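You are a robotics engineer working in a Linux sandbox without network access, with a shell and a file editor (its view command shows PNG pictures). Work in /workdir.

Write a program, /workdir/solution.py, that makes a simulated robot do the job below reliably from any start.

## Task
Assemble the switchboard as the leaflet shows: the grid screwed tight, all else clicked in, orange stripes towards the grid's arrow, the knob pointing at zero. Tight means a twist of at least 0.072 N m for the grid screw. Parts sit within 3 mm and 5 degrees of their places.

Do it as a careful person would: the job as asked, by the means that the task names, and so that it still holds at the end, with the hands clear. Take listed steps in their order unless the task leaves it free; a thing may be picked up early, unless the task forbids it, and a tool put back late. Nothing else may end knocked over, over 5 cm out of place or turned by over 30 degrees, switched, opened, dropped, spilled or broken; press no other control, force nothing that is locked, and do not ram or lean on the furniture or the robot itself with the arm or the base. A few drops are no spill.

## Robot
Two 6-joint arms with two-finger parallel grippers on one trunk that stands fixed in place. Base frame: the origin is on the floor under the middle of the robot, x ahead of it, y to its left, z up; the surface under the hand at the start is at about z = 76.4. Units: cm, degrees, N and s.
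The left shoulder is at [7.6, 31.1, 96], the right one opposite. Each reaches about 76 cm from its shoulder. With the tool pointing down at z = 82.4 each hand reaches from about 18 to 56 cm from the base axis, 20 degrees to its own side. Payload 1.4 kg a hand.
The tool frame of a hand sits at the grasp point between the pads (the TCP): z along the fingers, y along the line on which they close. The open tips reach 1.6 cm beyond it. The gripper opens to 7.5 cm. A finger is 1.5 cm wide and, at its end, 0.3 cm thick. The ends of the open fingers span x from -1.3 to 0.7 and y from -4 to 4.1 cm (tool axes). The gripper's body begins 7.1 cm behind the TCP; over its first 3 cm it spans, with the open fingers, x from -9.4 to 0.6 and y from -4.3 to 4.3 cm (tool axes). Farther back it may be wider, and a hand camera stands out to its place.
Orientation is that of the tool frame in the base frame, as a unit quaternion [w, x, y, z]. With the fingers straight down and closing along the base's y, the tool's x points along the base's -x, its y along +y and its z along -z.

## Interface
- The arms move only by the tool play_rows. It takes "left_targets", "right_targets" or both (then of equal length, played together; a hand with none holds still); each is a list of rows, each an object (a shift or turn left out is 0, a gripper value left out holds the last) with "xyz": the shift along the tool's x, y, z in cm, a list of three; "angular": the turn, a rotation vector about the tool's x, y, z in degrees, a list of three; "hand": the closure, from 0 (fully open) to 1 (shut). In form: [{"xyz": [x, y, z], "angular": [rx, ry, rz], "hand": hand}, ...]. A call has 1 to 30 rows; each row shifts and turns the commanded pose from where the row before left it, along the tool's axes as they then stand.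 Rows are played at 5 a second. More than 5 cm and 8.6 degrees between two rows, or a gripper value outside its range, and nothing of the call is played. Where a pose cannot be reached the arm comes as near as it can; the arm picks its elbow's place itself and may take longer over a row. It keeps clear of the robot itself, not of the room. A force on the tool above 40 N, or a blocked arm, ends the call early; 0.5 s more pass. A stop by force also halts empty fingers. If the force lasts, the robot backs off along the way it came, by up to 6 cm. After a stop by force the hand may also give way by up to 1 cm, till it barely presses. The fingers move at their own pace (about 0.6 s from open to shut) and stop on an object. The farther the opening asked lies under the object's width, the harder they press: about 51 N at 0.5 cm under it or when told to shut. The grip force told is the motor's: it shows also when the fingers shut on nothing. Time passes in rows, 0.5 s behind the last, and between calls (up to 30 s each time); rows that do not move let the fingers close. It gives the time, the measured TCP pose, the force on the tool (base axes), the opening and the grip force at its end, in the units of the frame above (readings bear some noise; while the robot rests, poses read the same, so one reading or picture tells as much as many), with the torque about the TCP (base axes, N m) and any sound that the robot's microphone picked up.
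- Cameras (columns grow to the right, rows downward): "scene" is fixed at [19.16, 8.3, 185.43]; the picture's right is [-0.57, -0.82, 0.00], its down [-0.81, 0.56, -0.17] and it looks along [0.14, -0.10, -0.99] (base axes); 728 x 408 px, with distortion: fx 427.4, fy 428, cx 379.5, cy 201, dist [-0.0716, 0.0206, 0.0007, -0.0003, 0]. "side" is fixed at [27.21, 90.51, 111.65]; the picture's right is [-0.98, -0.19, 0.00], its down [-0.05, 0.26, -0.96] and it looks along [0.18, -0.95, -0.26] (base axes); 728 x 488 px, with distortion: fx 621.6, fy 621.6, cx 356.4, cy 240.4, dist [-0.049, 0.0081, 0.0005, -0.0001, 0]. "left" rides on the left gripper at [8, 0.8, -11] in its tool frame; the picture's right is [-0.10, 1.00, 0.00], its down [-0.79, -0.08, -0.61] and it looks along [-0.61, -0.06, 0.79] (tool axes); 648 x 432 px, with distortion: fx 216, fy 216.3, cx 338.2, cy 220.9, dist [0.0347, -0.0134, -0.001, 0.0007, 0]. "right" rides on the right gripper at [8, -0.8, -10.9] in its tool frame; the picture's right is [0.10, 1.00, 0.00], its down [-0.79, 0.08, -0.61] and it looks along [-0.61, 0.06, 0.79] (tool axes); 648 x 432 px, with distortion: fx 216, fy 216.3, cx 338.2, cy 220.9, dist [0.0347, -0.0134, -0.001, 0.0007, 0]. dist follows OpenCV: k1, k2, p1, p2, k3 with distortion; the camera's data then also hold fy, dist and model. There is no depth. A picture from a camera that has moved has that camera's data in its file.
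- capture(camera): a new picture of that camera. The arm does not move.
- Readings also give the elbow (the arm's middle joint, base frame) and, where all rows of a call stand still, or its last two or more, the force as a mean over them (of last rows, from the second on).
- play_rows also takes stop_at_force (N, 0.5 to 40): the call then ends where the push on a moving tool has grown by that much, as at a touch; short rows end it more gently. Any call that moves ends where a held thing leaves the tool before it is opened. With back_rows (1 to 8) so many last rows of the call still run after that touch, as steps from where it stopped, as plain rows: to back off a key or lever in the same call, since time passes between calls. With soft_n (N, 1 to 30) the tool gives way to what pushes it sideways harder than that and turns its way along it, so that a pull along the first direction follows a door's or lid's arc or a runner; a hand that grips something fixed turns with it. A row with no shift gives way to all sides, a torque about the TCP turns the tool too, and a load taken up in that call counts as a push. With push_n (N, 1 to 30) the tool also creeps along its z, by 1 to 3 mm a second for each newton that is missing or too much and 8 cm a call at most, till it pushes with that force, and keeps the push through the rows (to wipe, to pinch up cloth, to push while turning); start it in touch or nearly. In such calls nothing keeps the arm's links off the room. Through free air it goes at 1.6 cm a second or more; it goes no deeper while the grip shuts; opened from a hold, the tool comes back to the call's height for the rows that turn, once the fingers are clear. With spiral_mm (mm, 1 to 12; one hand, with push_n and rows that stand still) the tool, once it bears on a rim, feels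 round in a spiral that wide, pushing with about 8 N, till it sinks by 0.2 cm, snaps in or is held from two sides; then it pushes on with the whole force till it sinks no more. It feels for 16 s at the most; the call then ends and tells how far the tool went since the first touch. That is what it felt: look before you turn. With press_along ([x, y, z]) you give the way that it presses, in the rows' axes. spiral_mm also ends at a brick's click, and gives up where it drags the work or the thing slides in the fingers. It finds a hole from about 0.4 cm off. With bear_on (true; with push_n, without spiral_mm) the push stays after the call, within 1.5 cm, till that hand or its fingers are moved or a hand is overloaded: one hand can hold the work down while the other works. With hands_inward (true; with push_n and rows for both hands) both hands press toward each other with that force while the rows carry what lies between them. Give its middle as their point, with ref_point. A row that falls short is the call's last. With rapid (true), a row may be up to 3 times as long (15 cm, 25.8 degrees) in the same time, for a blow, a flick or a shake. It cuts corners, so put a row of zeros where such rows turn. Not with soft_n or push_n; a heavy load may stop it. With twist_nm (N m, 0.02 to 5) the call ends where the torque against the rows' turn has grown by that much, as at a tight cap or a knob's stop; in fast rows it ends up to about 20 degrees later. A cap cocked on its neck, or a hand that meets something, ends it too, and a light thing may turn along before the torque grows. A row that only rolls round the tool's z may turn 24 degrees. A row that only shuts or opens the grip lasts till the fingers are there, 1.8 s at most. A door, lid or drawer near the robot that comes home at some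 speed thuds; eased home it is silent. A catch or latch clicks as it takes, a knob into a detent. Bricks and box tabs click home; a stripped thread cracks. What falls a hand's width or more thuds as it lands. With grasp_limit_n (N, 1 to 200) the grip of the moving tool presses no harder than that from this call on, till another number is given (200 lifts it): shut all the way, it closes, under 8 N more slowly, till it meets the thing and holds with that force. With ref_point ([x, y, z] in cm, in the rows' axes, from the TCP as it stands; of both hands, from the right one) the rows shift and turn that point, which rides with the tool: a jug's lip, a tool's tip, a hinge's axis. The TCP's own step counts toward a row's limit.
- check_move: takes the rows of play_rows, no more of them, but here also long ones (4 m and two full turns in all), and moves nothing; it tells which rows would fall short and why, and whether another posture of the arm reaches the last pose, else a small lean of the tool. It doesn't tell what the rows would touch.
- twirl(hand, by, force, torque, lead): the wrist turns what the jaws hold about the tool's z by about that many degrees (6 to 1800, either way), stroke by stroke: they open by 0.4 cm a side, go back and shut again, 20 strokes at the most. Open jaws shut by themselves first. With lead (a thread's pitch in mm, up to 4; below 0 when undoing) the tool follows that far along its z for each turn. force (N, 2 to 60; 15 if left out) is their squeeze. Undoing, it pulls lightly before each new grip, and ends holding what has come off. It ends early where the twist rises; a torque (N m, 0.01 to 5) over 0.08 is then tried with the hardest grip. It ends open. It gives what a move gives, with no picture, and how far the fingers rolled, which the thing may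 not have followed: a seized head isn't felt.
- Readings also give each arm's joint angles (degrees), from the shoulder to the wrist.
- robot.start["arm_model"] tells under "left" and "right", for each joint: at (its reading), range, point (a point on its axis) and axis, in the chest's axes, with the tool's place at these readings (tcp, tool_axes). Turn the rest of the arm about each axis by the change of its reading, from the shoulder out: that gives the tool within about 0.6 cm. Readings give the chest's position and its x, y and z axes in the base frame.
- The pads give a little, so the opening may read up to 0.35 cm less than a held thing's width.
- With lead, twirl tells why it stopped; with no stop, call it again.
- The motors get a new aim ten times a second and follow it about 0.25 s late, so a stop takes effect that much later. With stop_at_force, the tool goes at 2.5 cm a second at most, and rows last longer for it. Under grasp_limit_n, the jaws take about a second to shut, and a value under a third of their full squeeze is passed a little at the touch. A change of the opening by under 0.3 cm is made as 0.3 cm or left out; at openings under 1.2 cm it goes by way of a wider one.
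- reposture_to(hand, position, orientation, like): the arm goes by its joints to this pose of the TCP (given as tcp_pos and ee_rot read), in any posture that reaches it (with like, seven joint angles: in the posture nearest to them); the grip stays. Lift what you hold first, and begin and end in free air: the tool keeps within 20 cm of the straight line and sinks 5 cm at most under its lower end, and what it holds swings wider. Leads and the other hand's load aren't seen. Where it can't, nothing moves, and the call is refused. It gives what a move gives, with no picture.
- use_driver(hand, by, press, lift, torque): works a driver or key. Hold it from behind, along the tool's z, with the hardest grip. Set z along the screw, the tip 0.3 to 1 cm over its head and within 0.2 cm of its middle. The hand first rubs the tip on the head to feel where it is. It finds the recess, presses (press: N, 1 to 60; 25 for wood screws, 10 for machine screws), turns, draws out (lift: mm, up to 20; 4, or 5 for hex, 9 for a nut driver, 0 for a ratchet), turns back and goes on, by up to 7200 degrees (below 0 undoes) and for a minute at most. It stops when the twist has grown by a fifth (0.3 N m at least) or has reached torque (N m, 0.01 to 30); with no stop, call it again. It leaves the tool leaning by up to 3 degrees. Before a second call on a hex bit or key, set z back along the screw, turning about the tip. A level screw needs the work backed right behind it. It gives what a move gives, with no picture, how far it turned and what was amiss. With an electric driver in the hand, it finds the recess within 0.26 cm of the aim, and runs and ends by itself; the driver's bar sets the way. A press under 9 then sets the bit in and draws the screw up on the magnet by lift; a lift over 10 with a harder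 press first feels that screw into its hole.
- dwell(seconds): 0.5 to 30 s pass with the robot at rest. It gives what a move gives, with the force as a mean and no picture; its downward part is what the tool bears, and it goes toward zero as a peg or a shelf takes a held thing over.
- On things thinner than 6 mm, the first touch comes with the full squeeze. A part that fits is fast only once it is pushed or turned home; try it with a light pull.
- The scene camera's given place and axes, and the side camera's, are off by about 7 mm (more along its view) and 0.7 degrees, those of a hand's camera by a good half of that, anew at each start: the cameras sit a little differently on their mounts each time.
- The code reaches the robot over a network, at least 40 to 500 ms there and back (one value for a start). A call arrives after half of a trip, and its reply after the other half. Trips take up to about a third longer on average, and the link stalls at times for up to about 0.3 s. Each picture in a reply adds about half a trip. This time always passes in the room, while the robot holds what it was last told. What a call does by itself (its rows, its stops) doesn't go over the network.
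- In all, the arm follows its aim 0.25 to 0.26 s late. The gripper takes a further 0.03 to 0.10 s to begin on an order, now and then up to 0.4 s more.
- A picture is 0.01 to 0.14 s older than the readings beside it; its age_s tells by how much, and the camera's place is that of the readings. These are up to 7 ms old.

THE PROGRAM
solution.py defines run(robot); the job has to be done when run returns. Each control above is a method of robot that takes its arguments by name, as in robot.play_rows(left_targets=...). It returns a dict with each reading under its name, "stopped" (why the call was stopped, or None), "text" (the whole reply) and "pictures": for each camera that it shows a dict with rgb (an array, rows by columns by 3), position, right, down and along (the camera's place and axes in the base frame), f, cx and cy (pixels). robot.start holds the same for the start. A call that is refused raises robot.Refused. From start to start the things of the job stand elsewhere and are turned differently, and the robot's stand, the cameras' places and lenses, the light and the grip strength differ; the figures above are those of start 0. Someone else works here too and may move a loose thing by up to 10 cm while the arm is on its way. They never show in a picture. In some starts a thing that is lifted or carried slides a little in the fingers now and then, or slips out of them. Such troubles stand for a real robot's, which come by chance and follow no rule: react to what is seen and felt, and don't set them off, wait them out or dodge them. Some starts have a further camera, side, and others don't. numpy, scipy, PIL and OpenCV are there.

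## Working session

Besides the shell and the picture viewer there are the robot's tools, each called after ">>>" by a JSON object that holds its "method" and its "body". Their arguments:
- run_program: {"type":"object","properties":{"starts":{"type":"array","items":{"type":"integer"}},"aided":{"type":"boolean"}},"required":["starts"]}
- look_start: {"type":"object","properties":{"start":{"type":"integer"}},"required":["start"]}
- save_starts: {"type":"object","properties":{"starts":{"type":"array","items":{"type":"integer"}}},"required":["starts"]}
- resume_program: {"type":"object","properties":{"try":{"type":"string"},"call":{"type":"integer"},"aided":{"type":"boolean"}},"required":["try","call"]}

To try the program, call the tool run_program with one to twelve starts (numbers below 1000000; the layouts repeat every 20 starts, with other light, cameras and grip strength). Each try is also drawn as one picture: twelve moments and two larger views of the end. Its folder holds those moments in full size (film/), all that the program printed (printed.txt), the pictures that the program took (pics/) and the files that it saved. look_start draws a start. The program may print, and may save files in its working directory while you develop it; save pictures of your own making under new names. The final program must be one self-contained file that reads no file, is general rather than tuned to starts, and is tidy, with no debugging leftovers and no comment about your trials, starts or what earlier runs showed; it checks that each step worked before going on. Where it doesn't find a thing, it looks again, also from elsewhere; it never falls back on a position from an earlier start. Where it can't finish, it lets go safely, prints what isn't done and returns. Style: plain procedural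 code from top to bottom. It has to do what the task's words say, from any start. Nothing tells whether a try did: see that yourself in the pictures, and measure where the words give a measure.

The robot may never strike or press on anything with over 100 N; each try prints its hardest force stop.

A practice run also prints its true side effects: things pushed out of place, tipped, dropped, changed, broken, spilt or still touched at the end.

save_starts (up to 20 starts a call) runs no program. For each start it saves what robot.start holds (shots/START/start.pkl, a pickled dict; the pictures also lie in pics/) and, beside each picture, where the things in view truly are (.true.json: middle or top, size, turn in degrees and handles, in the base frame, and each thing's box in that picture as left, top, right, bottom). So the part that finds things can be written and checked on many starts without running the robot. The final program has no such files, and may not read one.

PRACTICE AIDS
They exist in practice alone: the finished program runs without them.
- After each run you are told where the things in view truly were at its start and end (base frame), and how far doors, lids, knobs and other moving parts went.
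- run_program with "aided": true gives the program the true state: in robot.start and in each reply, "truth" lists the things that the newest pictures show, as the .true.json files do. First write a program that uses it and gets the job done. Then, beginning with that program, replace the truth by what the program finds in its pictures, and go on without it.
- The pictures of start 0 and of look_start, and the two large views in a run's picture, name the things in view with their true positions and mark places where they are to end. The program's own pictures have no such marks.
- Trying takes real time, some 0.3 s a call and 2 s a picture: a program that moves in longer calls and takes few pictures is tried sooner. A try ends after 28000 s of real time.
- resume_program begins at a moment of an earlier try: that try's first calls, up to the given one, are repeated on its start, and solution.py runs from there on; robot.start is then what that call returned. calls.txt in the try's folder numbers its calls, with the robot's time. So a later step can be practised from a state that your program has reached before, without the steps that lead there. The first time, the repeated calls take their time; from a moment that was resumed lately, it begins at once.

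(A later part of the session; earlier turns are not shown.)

```bash
cd /workdir && W=190 ./lg 024
```

```text
 0 c243 == state 243tighten
 0 c243 TIGHTEN
 0 c243 stroke left 7 79.78054903669121 -140.2194509633088
 580 c302 == state s7
 605 c312 seg True 0.8 34.8 F [0. -0.3 -1.5] T [-0.02 -0.04 0.02] (79.1, -100.0) (80.7, 10.0) tip z 0.17
 608 c313 seg True 0.8 34.5 F [1.6 -1.3 0.4] T [-0.02 0.02 0.01] (79.1, -100.0) (80.7, -15.0) tip z 0.19
 611 c314 seg True 0.8 34.4 F [-0.8 -0.1 -0.4] T [0.05 0. 0.01] (79.1, -100.0) (80.7, -39.0) tip z 0.15
 615 c315 seg True 0.8 34.7 F [0.3 0.6 -1.] T [0.06 0.01 0.02] (79.2, -101.0) (80.7, -63.0) tip z 0.23
 618 c316 seg True 0.8 35.0 F [1. -0.8 -0.2] T [0.01 0.04 0.02] (79.1, -102.0) (80.6, -88.0) tip z 0.13
 621 c317 seg True 0.8 34.7 F [0.5 -0.1 2.] T [0. 0. 0.04] (79.1, -102.0) (80.6, -112.0) tip z 0.12
 624 c318 seg True 0.8 34.5 F [0.5 0. -0.6] T [0.05 -0.06 0.05] (79.1, -103.0) (80.6, -136.0) tip z 0.16
 628 c319 seg True 0.8 34.5 F [1.6 -0.6 -0.4] T [0.02 -0.01 0.02] (79.1, -103.0) (80.6, -160.0) tip z 0.16
 631 c320 seg True 0.8 34.6 F [1.4 -1.3 -0.1] T [0. -0.01 0.] (79.1, -104.0) (80.6, 175.0) tip z 0.15
 640 c324 afresh box [-0.85 -0.02 0.01 -0.02 0.07 -4.38] 756/0.74
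 648 c328 seg True 0.82 19.1 F [-0.3 0.2 0.7] T [0.06 -0.03 0.02] (79.1, -105.0) (80.6, 151.0) tip z 0.15
 651 c329 seg True 0.8 18.8 F [-0.7 0.3 -0.6] T [0.01 0.05 0.02] (79.1, -105.0) (80.7, 127.0) tip z 0.19
 654 c330 seg True 0.8 18.8 F [-1.1 1.3 0.8] T [0.03 -0.02 0.] (79.1, -105.0) (80.6, 104.0) tip z 0.10
 658 c331 seg True 0.8 19.0 F [-1. 0.3 -0.2] T [0.02 -0.03 0.01] (79.2, -106.0) (80.7, 80.0) tip z 0.22
 662 c332 seg True 0.82 18.7 F [0.9 -1.6 0.7] T [0.01 -0.03 0.02] (79.1, -105.0) (80.6, 58.0) tip z 0.14
 665 c333 seg True 0.82 19.0 F [-1.7 -0.3 0.9] T [0.03 0.03 0.01] (79.1, -105.0) (80.6, 33.0) tip z 0.13
 668 c334 seg True 0.82 19.2 F [-0.7 0.6 0.3] T [0. -0.03 0.01] (79.1, -105.0) (80.6, 10.0) tip z 0.16
 672 c335 seg True 0.82 19.2 F [0.9 -0.3 -0.1] T [0. -0.05 0.04] (79.1, -105.0) (80.5, -14.0) tip z 0.13
 674 c336 seg True 0.82 18.7 F [-0.6 0.1 0.1] T [-0.01 -0.02 -0.01] (79.1, -105.0) (80.5, -38.0) tip z 0.08
 693 c345 seg True 0.8 19.4 F [-0.9 0. -1.4] T [0.01 -0.01 0.03] (79.2, -105.0) (80.7, -62.0) tip z 0.31
 696 c346 seg True 0.8 19.5 F [-0.5 0.2 -1.4] T [0.03 0.02 -0.01] (79.1, -106.0) (80.6, -86.0) tip z 0.15
 700 c347 seg True 0.8 19.2 F [-0.6 1.4 -0.7] T [0.01 0.04 -0.03] (79.1, -106.0) (80.6, -110.0) tip z 0.14
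 704 c348 seg True 0.8 19.0 F [1.2 -0.2 0.2] T [0.02 0.02 0.03] (79.1, -106.0) (80.5, -134.0) tip z 0.11
 706 c349 seg True 0.8 18.8 F [0.2 0.4 -1.1] T [0.01 -0.05 0.01] (79.1, -106.0) (80.6, -158.0) tip z 0.17
 709 c350 seg True 0.8 19.1 F [1.6 -0.4 0.8] T [0.03 -0.01 -0.02] (79.1, -106.0) (80.5, 179.0) tip z 0.10
 713 c351 seg True 0.8 18.7 F [0.3 -0.3 -0.3] T [0. 0.04 -0.02] (79.1, -106.0) (80.5, 155.0) tip z 0.11
 716 c352 seg True 0.8 19.1 F [0.1 -1.3 -2.] T [-0.01 0. 0.09] (79.1, -107.0) (80.6, 131.0) tip z 0.19
 720 c353 seg True 0.82 19.8 F [-1.3 0.3 -1.] T [-0.02 -0.03 0.01] (79.1, -110.0) (80.5, 117.0) tip z 0.10
 738 c362 seg True 0.78 16.6 F [-2.4 1.4 0.3] T [-0.04 -0.01 0.03] (79.1, -110.0) (80.5, 116.0) tip z 0.19
 741 c363 seg True 0.78 15.6 F [0.7 -0.5 1.9] T [0.01 -0.01 0.02] (79.1, -110.0) (80.5, 115.0) tip z 0.20
 745 c364 seg True 0.78 16.2 F [2.1 0. -0.9] T [0. 0.04 0.06] (79.1, -111.0) (80.5, 113.0) tip z 0.21
 750 c365 seg True 0.78 16.0 F [0.2 0.1 -0.1] T [0.03 -0.02 0.05] (79.1, -112.0) (80.5, 111.0) tip z 0.19
 753 c366 seg True 0.78 16.0 F [0.4 0.1 2.8] T [0.02 -0.03 0.08] (79.1, -112.0) (80.5, 111.0) tip z 0.13
 757 c367 seg True 0.82 17.8 F [-0.4 0.3 -1.5] T [0.01 0.02 0.04] (79.1, -112.0) (80.5, 110.0) tip z 0.11
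 761 c368 seg True 0.78 16.1 F [1.3 1.1 -0.5] T [-0.01 -0.04 0.08] (79.1, -114.0) (80.5, 108.0) tip z 0.12
 765 c369 seg True 0.78 16.2 F [2.2 0. 2.] T [-0.02 0.03 0.02] (79.1, -116.0) (80.5, 105.0) tip z 0.14
 768 c370 seg True 0.78 15.7 F [0.4 -0.6 2.1] T [0.01 -0.02 0.04] (79.1, -116.0) (80.5, 105.0) tip z 0.10
 776 c374 afresh box [-0.91 0.13 0.01 -0. -0.02 -6.89] 636/0.87
 785 c379 said: stopped in row 3 (left hand): the torque grew by the amount asked
 785 c379 seg False 0.74 37.2 F [-0.8 0. 0.7] T [0.01 -0.02 0.01] (79.1, -117.0) (80.5, 104.0) tip z 0.26
 786 c380 said: stopped in row 3 (left hand): the torque grew by the amount asked
 786 c380 seg False 0.74 37.1 F [0.3 -0.4 0.5] T [0. -0.01 -0.01] (79.1, -119.0) (80.5, 101.0) tip z 0.26
 787 c381 said: stopped in row 3 (left hand): the torque grew by the amount asked
 787 c381 seg False 0.74 37.5 F [0.6 -0.8 1.7] T [-0.01 -0.03 -0.04] (79.1, -120.0) (80.5, 100.0) tip z 0.26
 789 c382 said: stopped in row 3 (left hand): the torque grew by the amount asked
 789 c382 seg False 0.74 37.4 F [0.3 -0.7 2.4] T [0.03 -0.03 -0.01] (79.1, -123.0) (80.5, 98.0) tip z 0.24
 790 c383 said: stopped in row 3 (left hand): the torque grew by the amount asked
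 790 c383 seg False 0.74 37.5 F [0.1 -1. 1.8] T [0.01 -0.02 -0.01] (79.1, -124.0) (80.5, 97.0) tip z 0.27
 790 c383 END cpu 10 pics 86
```

```bash
cd /workdir && ls && wc -l src/*.py dev/*.py && cat solution.py
```

```text
dev
fn
lg
pics
runs
shots
solution.py
src
start0
tab.py
tab2.py
v
   178 src/a_base.py
   105 src/b_models.py
   128 src/c_edges.py
   110 src/d_arms.py
   272 src/e_track.py
   114 src/f_moves.py
   155 src/g_ways.py
   427 src/h_find.py
   213 src/i_look.py
   205 src/j_plan.py
   271 src/k_work.py
    42 src/l_run.py
    34 dev/armfit.py
    43 dev/armfit2.py
    52 dev/ba.py
    24 dev/col.py
    14 dev/crops.py
    24 dev/ds.py
     7 dev/ed.py
    51 dev/env.py
    18 dev/fake.py
    20 dev/fing.py
    75 dev/fing2.py
    71 dev/kin0.py
    24 dev/leaf.py
    88 dev/live.py
    16 dev/ov.py
     9 dev/pk.py
     9 dev/pz.py
    20 dev/rect.py
    17 dev/rect2.py
     5 dev/scr.py
    21 dev/sheet.py
     8 dev/st.py
    23 dev/t1.py
    11 dev/t10.py
     8 dev/t11.py
    10 dev/t12.py
    15 dev/t13.py
    22 dev/t14.py
    21 dev/t15.py
     9 dev/t16.py
     8 dev/t17.py
    13 dev/t18.py
    30 dev/t19.py
    27 dev/t2.py
    12 dev/t20.py
    10 dev/t21.py
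    11 dev/t22.py
    33 dev/t23.py
    14 dev/t24.py
     9 dev/t25.py
    12 dev/t3.py
     8 dev/t30.py
     2 dev/t31.py
    16 dev/t32.py
     9 dev/t4.py
    20 dev/t5.py
    33 dev/t6.py
    22 dev/t7.py
     9 dev/t8.py
    11 dev/t9.py
    11 dev/tl.py
    62 dev/xp.py
  3371 total
import sys; sys.path.insert(0,'/workdir/dev')
from live import *
def go(spy):
    s=things_of('screw')[0]; n=[0]; old=env.slide
    def T(): return [(x['centre'][2],x['yaw']) for x in L.truth if x['name']=='surface box' or x['name']=='grid screw' and x['centre'][1]>5]
    def slide(h,*t,**k):
        if k.get('swing')==8.4 and h.width<1.2:
            n[0]+=1
            if n[0]==7: save('s7')
            if n[0]>=8:
                for i in range(0,len(t),3):
                    r=old(h,*t[i:i+3],swing=3,twist_nm=.05)
                    out('seg',r,h.width,h.squeeze,'F',h.force,'T',h.torque,*T(),'tip z %.2f'%(carry(tool_of(h),(0.1,0,1.62))[2]-carry(s.base.pose,(0,0,.52))[2]))
                    if not r: n.append(1)
                    if len(n)>5: raise SystemExit
                return True
        return old(h,*t,**k)
    env.slide=slide
    try: env.tighten(s)
    except SystemExit: pass
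def run(robot): guarded(go,start(robot,'/workdir/runs/022_start3/screws.state'))
```

```bash
cd /workdir && cat src/k_work.py src/l_run.py
```

```text
# ---------------------------------------------------------------- taking parts and putting them home

# How high over its seat a part is when it begins to enter, and how high when it is in but not yet pressed home.
ENTRIES = dict(grid=(0.5, 0.2), screw=(0.72, 0.42), knob=(0.8, 0.55), plate=(1.9, 0.6),
               **{kind: (1.4, 0.95) for kind in sum(LOOKALIKES, ())})


MOST_FAILURES = 6


def seat_of(part):
    return part.base.pose @ part.seat


def locate(part):
    """Make sure where a loose part is and how it lies, searching for it if need be."""
    if not part.lost and inspect(part):
        return True
    return seek([part], middle_of(part)) and inspect(part)


def take(part, plan):
    """Come to the part with an eye on it, grip it and lift it. Tells whether it is held as planned."""
    hand, planned = plan.hand, part.pose

    def aim(share):
        tools = [part.pose @ plan.grip, shifted(planned @ plan.grip, twist_between(planned, part.pose, plan.centre)[:3])]
        return shifted(tools[int(joint_room(joints_for(hand, tools[0])) < 0.5)], share * plan.away)

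    def come(share):
        if not settle(hand, aim(share), 0.2, 2) or not sight(hand, part):
            return False
        moved = twist_between(planned, part.pose, plan.centre)
        return norm(moved[:3]) < 0.9 and norm(moved[3:]) < 14

    if not travel(hand, aim(1), plan.opening):
        return False
    if not (come(1) and come(0.35) and slide(hand, aim(0), step=0.5) and settle(hand, aim(0), 0.06, 2)):
        slide(hand, shifted(planned @ plan.grip, plan.away))
        return False
    set_opening(hand, 0, grasp_limit_n=200)
    tool = tool_of(hand)
    if abs(hand.width - plan.width + 0.07) > 0.35 and not (part.kind == "screw" and not plan.home and 0.15 < hand.width < 1.8):
        set_opening(hand, plan.opening)
        slide(hand, shifted(tool, plan.away), step=1.5)
        return False
    slip = twist_between(inv(plan.grip), inv(tool) @ part.pose, plan.centre) * (1, 0, 1, 0, 1, 0)
    set_holder(part, hand)
    part.grip, hand.held_width = nudged(plan.hold, slip, carry(plan.hold, plan.centre)), hand.width
    put(part, tool @ part.grip, (0.07, 0.03, 0.07, 0.8, 1.5, 1.0))
    slide(hand, shifted(tool, plan.away), step=0.8)
    return not let_fall(hand) and (part.kind == "screw" or sight(hand, part))


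def let_go(hand, opening):
    """Open the fingers and rise; the part stays where it is."""
    if hand.held is not None:
        set_holder(hand.held, None)
    set_opening(hand, opening)
    slide(hand, shifted(tool_of(hand), 1.2 * UP), shifted(tool_of(hand), 3.5 * UP), step=1.2)


def set_down(part, plan, origin):
    """Put a held part where the plan says, or else back where it came from, and let it come to rest."""
    hand = plan.hand
    tool, rest = (origin @ plan.grip, origin) if plan.release is None else (plan.release, plan.rest)
    floor = carry(rest, part.shape.corners)[:, 2].min()
    if travel(hand, shifted(tool, 3.5 * UP)):
        look(hand)
        lowest = carry(tool @ part.grip, part.shape.corners)[:, 2].min()
        tool = shifted(tool, max(floor - lowest + 0.04, -0.3 * (part.kind != "screw")) * UP)
        slide(hand, shifted(tool, 0.8 * UP), step=1.0)
        settle(hand, shifted(tool, 0.8 * UP), 0.15, 1)
        slide(hand, tool, step=0.4)
    if hand.held is not None:
        let_go(hand, min(hand.held_width + 1.2, FULL_OPENING))
        put(part, rest, np.array([0.4, 0.4, 0.05, 1, 1, 5]))


def press(hand, force, seconds=1.2, **options):
    """Push straight down on the work, which may shift under it; tells whether something clicked."""
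    loosen(things_of("box")[0], 0.2 * LEVEL)
    loosen(things_of("grid")[0], 0.05 * LEVEL * (things_of("grid")[0].host is not None))
    play(hand, [{}] * round(5 * seconds), push_n=force, press_along=(-tool_of(hand)[2, :3]).tolist(), **options)
    return "heard:" in world.reply["text"]


def height_over_seat(part, plan):
    """How high a held part still is; the arm bends a little under a push, which its readings do not show."""
    return (middle_of(part) - carry(seat_of(part), part.shape.middle))[2] + 0.03 * max(plan.hand.force[2], 0)


def feel_tip(screw, plan):
    """Touch the grid beside the hole with a screw's tip, which tells how far it stands out of the fingers."""
    hand = plan.hand
    slide(hand, shifted(tool_of(hand), screw.base.pose[:3, 0]))
    press(hand, 4)
    screw.pose = shifted(screw.pose, np.clip(ENTRIES["screw"][0] - height_over_seat(screw, plan), -0.6, 0.6) * UP)
    screw.grip = inv(tool_of(hand)) @ screw.pose
    slide(hand, shifted(tool_of(hand), 0.8 * UP))


def line_up(part, plan):
    """Bring a held part right over its seat. Tells whether both showed and the grip still allows it to go in."""
    hand, entry, box = plan.hand, ENTRIES[part.kind][0], root_host(part.base)

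    def aim(height):
        return shifted(seat_of(part) @ plan.spin, height * UP) @ inv(part.grip)

    def in_sight():
        shown = not let_fall(hand) and sight(hand, part)
        if box in world.view.missed or part.base in world.view.missed:
            lose(box)
        return shown and not box.lost

    # A large part hides its seat, so it first stands a little aside.
    aside = unit(aim(0)[:3, 0] * (1, 1, 0)) * (part.shape.radius > 6)
    outlooks = poses(aim(entry + 3)[:3, 3] - np.outer((5, 2.5, 0), aside), aim(0)[:3, :3])
    handy = (joint_room(joints_for(hand, outlooks)) > 2) & (clearance(hand, outlooks, hand.width, obstacles(), part, 3) > 0.8)
    if not travel(hand, outlooks[np.argmax(handy | [0, 0, 1])]) or not in_sight():
        return False
    if not slide(hand, aim(entry + 2.2), aim(entry + 0.7)):
        return False
    if part.kind == "screw":
        feel_tip(part, plan)
    for index in range(4):
        if not settle(hand, aim(entry + 0.4), 0.05, 3) or not in_sight():
            return False
        miss = twist_between(part.pose, shifted(seat_of(part) @ plan.spin, (entry + 0.4) * UP))
        if norm(miss[:2]) < 0.05 + 0.015 * index and norm(miss[3:]) < (5 if part.kind == "screw" else 0.8):
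            break
    lowest = aim(ENTRIES[part.kind][1] - 0.1 if part.kind == "screw" else 0.1)
    return (joint_room(joints_for(hand, lowest)) > 0 and norm(miss[:2]) < 0.25
            and clearance(hand, lowest[None], hand.width, obstacles(part))[0] > -0.15)


def push_home(part, plan):
    """Lower the part into its seat, feeling for it if it stands on the rim, and press it in."""
    hand, (entry, inside) = plan.hand, ENTRIES[part.kind]
    clicks = part.kind not in ("grid", "screw")
    slide(hand, shifted(tool_of(hand), -0.6 * UP), step=0.3)
    clicked = press(hand, 7 if clicks else 4, 1.6)
    if not clicked and height_over_seat(part, plan) > inside:
        clicked = press(hand, 8, spiral_mm=3)
    if height_over_seat(part, plan) > inside + 0.3 * clicks and not clicked:
        return False
    for force in (18, 30) if clicks else ():
        clicked = clicked or press(hand, force, 1.6)
    return clicked or not clicks


def put_home(part, plan):
    """Seat a held part and let go of it; tells whether it sits there."""
    hand = plan.hand
    for _ in range(3):
        if not line_up(part, plan):
            return False
        if push_home(part, plan):
            let_go(hand, loose_opening(plan.width))
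            part.host = part.base
            part.seat = part.seat @ plan.spin
            put(part, seat_of(part), (0.05, 0.05, 0.03, 0.3, 0.3, 0.5))
            return part.kind == "screw" or sight(hand, part)
        slide(hand, shifted(tool_of(hand), (ENTRIES[part.kind][0] + 1.5) * UP), step=0.8)
        if let_fall(hand):
            return False
        loosen(part, (0.1, 0.02, 0.1, 1, 4, 1))
    return False


def fit_part(part):
    """Get a part into its seat, by way of other places where it lies awkwardly or is out of reach."""
    failures = 0
    for _ in range(10):
        box = root_host(part.base)
        if box.lost and not locate(box) or not locate(part):
            failures += 3
        else:
            plan, origin = plan_move(part, seat_of(part), 0.5 * failures), part.pose
            taken = plan is not None and take(part, plan)
            if taken and plan.home and put_home(part, plan):
                return True
            part.host = None
            failures += not taken or plan.home
            if part.holder is not None:
                set_down(part, plan, origin)
        if failures > MOST_FAILURES:
            break
    return False


# ---------------------------------------------------------------- turning the screws

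def screw_grip(place, yaw, pitch):
    """The tool pose that has the fingertips round a screw's head, just over the grid."""
    return pointing(place + 0.12 * UP, yaw, pitch) @ flat(-0.1 - pitch / 45, 0, -1.62) @ flat(0, 0, -pitch / 130)


def best_stroke(place):
    """The hand, its pitch and the yaws from and to which it can turn the screw farthest in one go."""
    yaws, offers = np.arange(200.0, -200, -5), []
    for hand, pitch in itertools.product(world.hands, (0, 7, 14, 21)):
        tools = screw_grip(place, yaws + yaw_towards(hand, place), pitch)
        joints = joints_for(hand, tools)
        free = (joint_room(joints) > 3) & (np.abs(joints[:, 5]) < 108) & (np.abs(yaws) < 150)
        free &= clearance(hand, tools, 2.2, obstacles(*things_of("screw"))) > -0.05
        first, last = np.flatnonzero(np.diff(free)).reshape(-1, 2).T
        offers += [(5 * (b - a) - 1.5 * abs(pitch - 7) - 10 * hand.parked - norm(place - hand.shoulder[:3, 3]), hand, pitch,
                    *(yaws[[a + 1, b]] + yaw_towards(hand, place))) for a, b in zip(first, last) if b - a > 8]
    return max(offers, key=lambda offer: offer[0], default=None)


def yaw_towards(hand, place):
    return np.degrees(np.arctan2(*(place - hand.shoulder[:3, 3])[1::-1]))


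def tighten(screw):
    """Run the screw in with the fingertips, gently so that they slip rather than swing the box round,
    then pull it tight with the hardest grip. Tells whether the twist was felt to rise."""
    box, grid = root_host(screw), screw.base

    def hole():
        return carry(seat_of(screw), (0, 0, ENTRIES["screw"][0]))

    def stroke(start, end, squeeze, **options):
        slide(hand, *screw_grip(hole() + UP, np.linspace(at, start, 2 + int(abs(at - start) / 8)), pitch), swing=8.4)
        loosen(box, 0.2 * LEVEL)
        if grid not in look(hand).seen:
            return None
        settle(hand, screw_grip(hole(), start, pitch), 0.07, 3)
        set_opening(hand, 0, grasp_limit_n=squeeze)
        if not 0.4 < hand.width < 1.1:
            return None
        if options:
            press(hand, 5, 0.6)
        count = int((start - end) / (3 if options else 8))
        places = np.linspace(hole(), home if not options else hole(), count + 1)
        free = slide(hand, *screw_grip(places, np.linspace(start, end, count + 1), pitch)[1:], swing=8.4, **options)
        set_opening(hand, 2.2)
        slide(hand, shifted(tool_of(hand), UP))
        return free

    home, offer = hole(), best_stroke(hole())
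    if offer is None:
        return False
    _, hand, pitch, first, last = offer
    at = first
    if not travel(hand, screw_grip(hole() + 3 * UP, first, pitch), 2.2) or grid not in look(hand).seen:
        return False
    for turns_due in (6.8, 1.5, 1.5, 3):
        for _ in range(int(np.ceil(360 * turns_due / (first - last)))):
            if stroke(first, last, 18) is None:
                return False
            at = last
        firm = 0
        for twist in (0.15, 0.15, 0.12, 0.12):
            before, start = yaw_of(box.pose), (first + last) / 2 + 15
            down = (-screw_grip(home, start, pitch)[2, :3]).tolist()
            free = stroke(start, start - 30, 200, twist_nm=twist, push_n=5, press_along=down)
            at = yaw_of(tool_of(hand) @ DOWN)
            at = start + wrap(at - start)
            if free is None:
                return False
            loosen(box, 0.4 * LEVEL)
            look(hand)
            firm += not free and "torque" in str(world.stop) or wrap(before - yaw_of(box.pose)) > 4
            if firm == 2:
                return True
    return False


# ---------------------------------------------------------------- the job

def lay_out_seats():
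    """Note for each part what it goes into and where, as the leaflet shows; returns the steps in their order."""
    box, grid, plate, knob, regulator = (things_of(kind)[0] for kind in ("box", "grid", "plate", "knob", "regulator"))
    rockers = sorted(things_of("rocker"), key=lambda part: norm(middle_of(part) - middle_of(box)))
    screws = things_of("screw")
    seats = [(grid, box, (0, 0, 3.1)), (screws[0], grid, (0, 7.8, -0.2)), (screws[1], grid, (0, -7.8, -0.2))]
    seats += [(part, grid, (3.9, y, -0.88)) for part, y in zip(rockers, (5.2, 2.6, 0, -2.6))]
    seats += [(things_of(kind)[0], grid, (x, y, -0.88)) for kind, x, y in (
        ("fuse", -3.9, 0), ("indicator", 3.9, -5.2), ("socket", -3.9, 3.9), ("regulator", -3.9, -3.9))]
    seats += [(knob, regulator, (0, 0, 2.8)), (plate, grid, (0, 0, -0.07))]
    for part, base, place in seats:
        part.base, part.seat = base, flat(*place)
    return [seat[0] for seat in seats]


def assemble():
    """Does the leaflet's steps in their order. Returns what is left undone, or None."""
    if not get_ready():
        return "anything: the board with the box was not found"
    board, screws = world.things[0], things_of("screw")
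    seek([thing for thing in world.things if thing.lost and thing.kind != "screw"])
    seek(screws, carry(board.pose, (15.5, -7, 0)))
    parts = lay_out_seats()
    for part in parts:
        if not fit_part(part):
            return "the %s and all steps after it" % part.kind
        if part is screws[1] and not all(tighten(screw) for screw in screws):
            return "the tightening of the screws and all steps after it"
    return None


def run(robot):
    meet_robot(robot)
    undone = assemble()
    for hand in world.hands:
        if not hand.parked:
            park(hand)
    print("Not done: " + undone if undone else "The switchboard is assembled.")
```

```bash
cd /workdir && cat src/a_base.py src/f_moves.py
```

```text
import functools
import itertools
from types import SimpleNamespace as Record

import cv2
import numpy as np
from scipy.optimize import linear_sum_assignment
from scipy.spatial import ConvexHull
from scipy.spatial.transform import Rotation

cv2.setNumThreads(1)
inv = np.linalg.inv
norm = np.linalg.norm
UP = np.array([0.0, 0.0, 1.0])


# ---------------------------------------------------------------- poses (cm and degrees)

def turn(vector):
    """Rotation matrix of a rotation vector."""
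    return cv2.Rodrigues(np.radians(np.asarray(vector, float)))[0]


def turn_vector(matrix):
    return np.degrees(Rotation.from_matrix(matrix[:3, :3]).as_rotvec())


def pose(place=(0, 0, 0), axes=np.eye(3)):
    result = np.eye(4)
    result[:3, :3], result[:3, 3] = axes, place
    return result


def flat(x, y, z, yaw=0.0):
    return pose((x, y, z), turn((0, 0, yaw)))


def yaw_of(frame):
    return np.degrees(np.arctan2(frame[1, 0], frame[0, 0]))


def carry(frame, points):
    return np.asarray(points) @ frame[:3, :3].T + frame[:3, 3]


def shifted(frame, shift):
    return pose(frame[:3, 3] + shift, frame[:3, :3])


def nudged(frame, twist, pivot=None):
    """The frame shifted by twist[:3] and turned by twist[3:] about the pivot, both in outer axes."""
    pivot = frame[:3, 3] if pivot is None else pivot
    spin = turn(twist[3:])
    return pose(pivot + twist[:3] + spin @ (frame[:3, 3] - pivot), spin @ frame[:3, :3])


def twist_between(a, b, point=(0, 0, 0)):
    """Shift of a point that rides on the frame, and the turn, that lead from a to b."""
    return np.r_[carry(b, point) - carry(a, point), turn_vector(b[:3, :3] @ a[:3, :3].T)]


def unit(vector):
    return vector / (norm(vector, axis=-1, keepdims=True) + 1e-12)


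def angle_between(a, b):
    return np.degrees(np.arccos(np.clip(unit(np.asarray(a, float)) @ unit(np.asarray(b, float)), -1, 1)))


def turn_onto(a, b):
    """The shortest turn that brings one direction onto another."""
    return turn(unit(np.cross(a, b)) * angle_between(a, b))


def wrap(angle, period=360.0):
    return (angle + period / 2) % period - period / 2


# ---------------------------------------------------------------- solids made of convex pieces

# Colour from above in white light; how far its hue may stray; how much brighter and darker it may look (log units).
PAINTS = dict(cloth=(167, 152, 155, 0.016, 0.2, 0.6), wood=(132, 108, 78, 0.04, 0.3, 0.6),
              white=(190, 190, 188, 0.018, 0.55, 0.3), grey=(146, 149, 152, 0.018, 0.17, 0.25),
              black=(60, 61, 63, 0.025, 0.25, 0.45), slate=(84, 85, 88, 0.025, 0.2, 0.4),
              orange=(195, 105, 65, 0.18, 0.3, 0.4),
              red=(155, 55, 52, 0.35, 0.4, 0.5), gold=(178, 155, 104, 0.025, 0.2, 0.25),
              brass=(120, 88, 25, 0.2, 0.4, 0.5), yellow=(175, 140, 50, 0.15, 0.3, 0.4),
              steel=(105, 104, 103, 0.03, 0.45, 0.5), hole=(50, 50, 50, 0.035, 0.4, 0.8),
              paper=(150, 150, 143, 0.03, 0.3, 0.6), leaf=(150, 142, 118, 0.05, 0.2, 0.4),
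              other=(100, 100, 100, 9, 9, 9))
PAINT = {name: index for index, name in enumerate(PAINTS)}
COLOURS, LEEWAYS = np.log(np.array(list(PAINTS.values()))[:, :3] + 6), np.array(list(PAINTS.values()))[:, 3:]


def piece(points, paint):
    """The convex hull of the points: its corners, face planes, edges and the faces beside each edge."""
    points = np.asarray(points, float)
    hull = ConvexHull(points)
    planes, face = np.unique(hull.equations.round(5) + 0.0, axis=0, return_inverse=True)
    edges, beside = [], []
    for a, neighbours in enumerate(hull.neighbors):
        for k, b in enumerate(neighbours):
            if a < b and face[a] != face[b]:
                start, end = points[np.delete(hull.simplices[a], k)]
                stops = np.linspace(start, end, 2 + int(norm(end - start) / 3))
                edges += list(zip(stops[:-1], stops[1:]))
                beside += [planes[[face[a], face[b]], :3]] * (len(stops) - 1)
    return Record(corners=points[hull.vertices], planes=planes, edges=np.array(edges), beside=np.array(beside),
                  paint=PAINT[paint])


def prism(outline, z0, z1, paint):
    return piece([(x, y, z) for x, y in outline for z in (z0, z1)], paint)


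def block(x0, x1, y0, y1, z0, z1, paint):
    return prism(list(itertools.product((x0, x1), (y0, y1))), z0, z1, paint)


def slab(half_x, half_y, z0, z1, paint):
    return block(-half_x, half_x, -half_y, half_y, z0, z1, paint)


def circle(x, y, radius, count=16):
    angles = np.arange(count) * 2 * np.pi / count
    radius = radius * (1 + (np.pi / count) ** 2 / 3)
    return np.c_[x + radius * np.cos(angles), y + radius * np.sin(angles)]


def disc(x, y, radius, z0, z1, paint, count=16):
    return prism(circle(x, y, radius, count), z0, z1, paint)


def rounded_bar(x0, x1, half_y, sign, inner_y, radius, z0, z1, paint):
    """The short side of a frame, with its two outer corners rounded."""
    arc = np.radians([0, 30, 60, 90])
    outline = [(x0, inner_y), (x1, inner_y)]
    for end, way in ((x0, -1), (x1, 1)):
        outline += [(end + way * radius * (np.cos(a) - 1), half_y + radius * (np.sin(a) - 1)) for a in arc]
    return prism([(x, sign * y) for x, y in outline], z0, z1, paint)


def solid(*pieces):
    corners = np.vstack([p.corners for p in pieces])
    low, high = corners.min(0), corners.max(0)
    counts = [len(p.planes) for p in pieces]
    return Record(pieces=pieces, corners=corners, low=low, high=high, middle=(low + high) / 2,
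                  radius=norm(high - low) / 2, planes=np.vstack([p.planes for p in pieces]).astype(np.float32),
                  first=np.cumsum([0] + counts[:-1]), owner=np.repeat(np.arange(len(pieces)), counts),
                  paints=np.array([p.paint for p in pieces]), edges=np.vstack([p.edges for p in pieces]),
                  beside=np.vstack([p.beside for p in pieces]))


def cast(bodies, eye, rays):
    """What each ray from the eye meets first: depth, index of the body, paint and surface normal."""
    depth, which = np.full(len(rays), np.inf), np.full(len(rays), -1)
    paint, normal = np.full(len(rays), PAINT["other"]), np.tile(UP, (len(rays), 1))
    for index, body in enumerate(bodies):
        shape, axes = body.shape, body.pose[:3, :3]
        origin, local = (eye - body.pose[:3, 3]) @ axes, rays @ axes + 1e-9
        a, b = (shape.low - origin) / local, (shape.high - origin) / local
        near, far = np.minimum(a, b).max(1), np.maximum(a, b).min(1)
        some = np.flatnonzero((near <= far) & (far > 0) & (near < depth))
        if not len(some):
            continue
        slope = shape.planes[:, :3] @ local[some].T.astype(np.float32) + np.float32(1e-12)
        reach = -(shape.planes[:, :3] @ origin + shape.planes[:, 3]).astype(np.float32)[:, None] / slope
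        entries = np.where(slope < 0, reach, -np.inf)
        enter = np.maximum.reduceat(entries, shape.first)
        leave = np.minimum.reduceat(np.where(slope < 0, np.inf, reach), shape.first)
        enter[(enter > leave) | (enter <= 0)] = np.inf
        met, nearest = enter.argmin(0), enter.min(0)
        hit = nearest < depth[some]
        plane = np.where(shape.owner[:, None] == met[hit], entries[:, hit], -np.inf).argmax(0)
        some = some[hit]
        depth[some], which[some], paint[some] = nearest[hit], index, shape.paints[met[hit]]
        normal[some] = shape.planes[plane, :3] @ axes.T
    return depth, which, paint, normal


# ---------------------------------------------------------------- moving the arms

FULL_OPENING = 7.5


def note(reply):
    """Take over the readings of a reply."""
    world.reply = reply
    for hand in world.hands:
        hand.read = pose(reply[hand.name + "_tcp_pos"],
                         Rotation.from_quat(np.roll(reply[hand.name + "_ee_rot"], -1)).as_matrix())
        hand.width, hand.squeeze = reply[hand.name + "_width"], reply[hand.name + "_grip_force"]
        hand.force = np.array(reply.get(hand.name + "_mean force", reply[hand.name + "_ft_force"]), float)
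        hand.torque = np.array(reply[hand.name + "_torque"], float)
        if hand.last_read is None or np.abs(hand.read - hand.last_read).max() > 0.025:
            hand.last_read = hand.read
            note_joints(hand, arm_joints(inv(hand.shoulder) @ hand.read))
    return reply


def meet_robot(robot):
    world.robot, start = robot, robot.start
    chest = pose(start["chest position"], np.transpose(start["chest axes"]))
    for name in ("left", "right"):
        points = carry(chest, start["arm_model"][name]["point"])
        world.hands.append(Record(name=name, shoulder=flat(*points[0, :2], points[1, 2]), error=ERROR_MEAN.copy(),
                                  slot=new_slot(ERROR_DOUBT), joints=np.zeros(6), last_read=None, held=None, mounts=[],
                                  parked=True, calibrated=False))
    note(start)
    for hand in world.hands:
        hand.mount = inv(hand.read) @ make_view(start["pictures"][hand.name]).pose


def mean_pose(frames):
    return nudged(frames[0], np.median([twist_between(frames[0], frame) for frame in frames], axis=0))


def take_view(hand):
    """A picture from the hand's camera. Its place is steadier than the tool's reading, so the joints follow it."""
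    view = make_view(world.robot.capture(camera=hand.name)["pictures"][hand.name])
    hand.mounts.append(inv(hand.read) @ view.pose)
    note_joints(hand, arm_joints(inv(hand.shoulder) @ view.pose @ inv(mean_pose(hand.mounts))))
    view.hand, view.width, view.pose = hand, hand.width, tool_of(hand) @ mount_of(hand)
    view.robot = robot_bodies(hand)
    return view


def between(start, end, step=4.5, swing=8.0):
    """Poses along the straight way from one pose to another, the first left out."""
    twist = twist_between(start, end)
    count = int(max(1, np.ceil(max(norm(twist[:3]) / step, norm(twist[3:]) / swing))))
    return [nudged(start, twist * (index + 1) / count) for index in range(count)]


def rows_through(hand, joints):
    rows, last = [], hand.shoulder @ arm_pose(hand.joints)
    for frame in hand.shoulder @ arm_pose(np.array(joints)):
        for stop in between(last, frame, 4.9, 8.5):
            step = inv(last) @ stop
            rows.append(dict(xyz=step[:3, 3].tolist(), angular=turn_vector(step).tolist()))
            last = stop
    return rows


def play(hand, rows, **options):
    """Plays rows; tells whether they all ran."""
    for first in range(0, len(rows), 30):
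        reply = note(world.robot.play_rows(**{hand.name + "_targets": rows[first:first + 30]}, **options))
        if reply["stopped"] or "out of reach" in reply["text"]:
            world.stop = reply["text"]
            return False
    return True


def slide(hand, *tools, step=4.5, swing=8.0, **options):
    """Move the tool straight through these true poses, unless that would stretch the arm; tells whether it got there."""
    way = [tool_of(hand)]
    for tool in tools:
        way += between(way[-1], tool, step, swing)
    joints, world.stop = joints_for(hand, way[1:]), ""
    if joint_room(joints[-1]) < min(-2, joint_room(hand.joints) - 0.5):
        return False
    return play(hand, rows_through(hand, joints), **options)


def settle(hand, tool, within=0.07, tries=4):
    """The joints' friction leaves the tool a little off its aim: close the gap. Tells whether nothing was in the way."""
    for _ in range(tries):
        miss = twist_between(tool_of(hand), tool)
        if norm(miss[:3]) < within and norm(miss[3:]) < 8 * within:
            break
        if not slide(hand, tool) or norm(hand.force) > 22:
            return False
    return True


def closure(opening):
    return float(np.clip(1 - opening / FULL_OPENING, 0, 1))


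def set_opening(hand, opening, **options):
    play(hand, [dict(hand=closure(opening))], **options)


def calibrate_camera(hand):
    """Measure how the camera sits on the hand; tells whether enough of the fingers' outline showed."""
    views = []
    for opening in (3.0, 5.0, FULL_OPENING):
        set_opening(hand, opening)
        views.append(take_view(hand))
    hand.mount, world.doubt[hand.slot, hand.slot][MOUNT, MOUNT], share = fit_mount(mean_pose(hand.mounts), views)
    return share > 0.55
```

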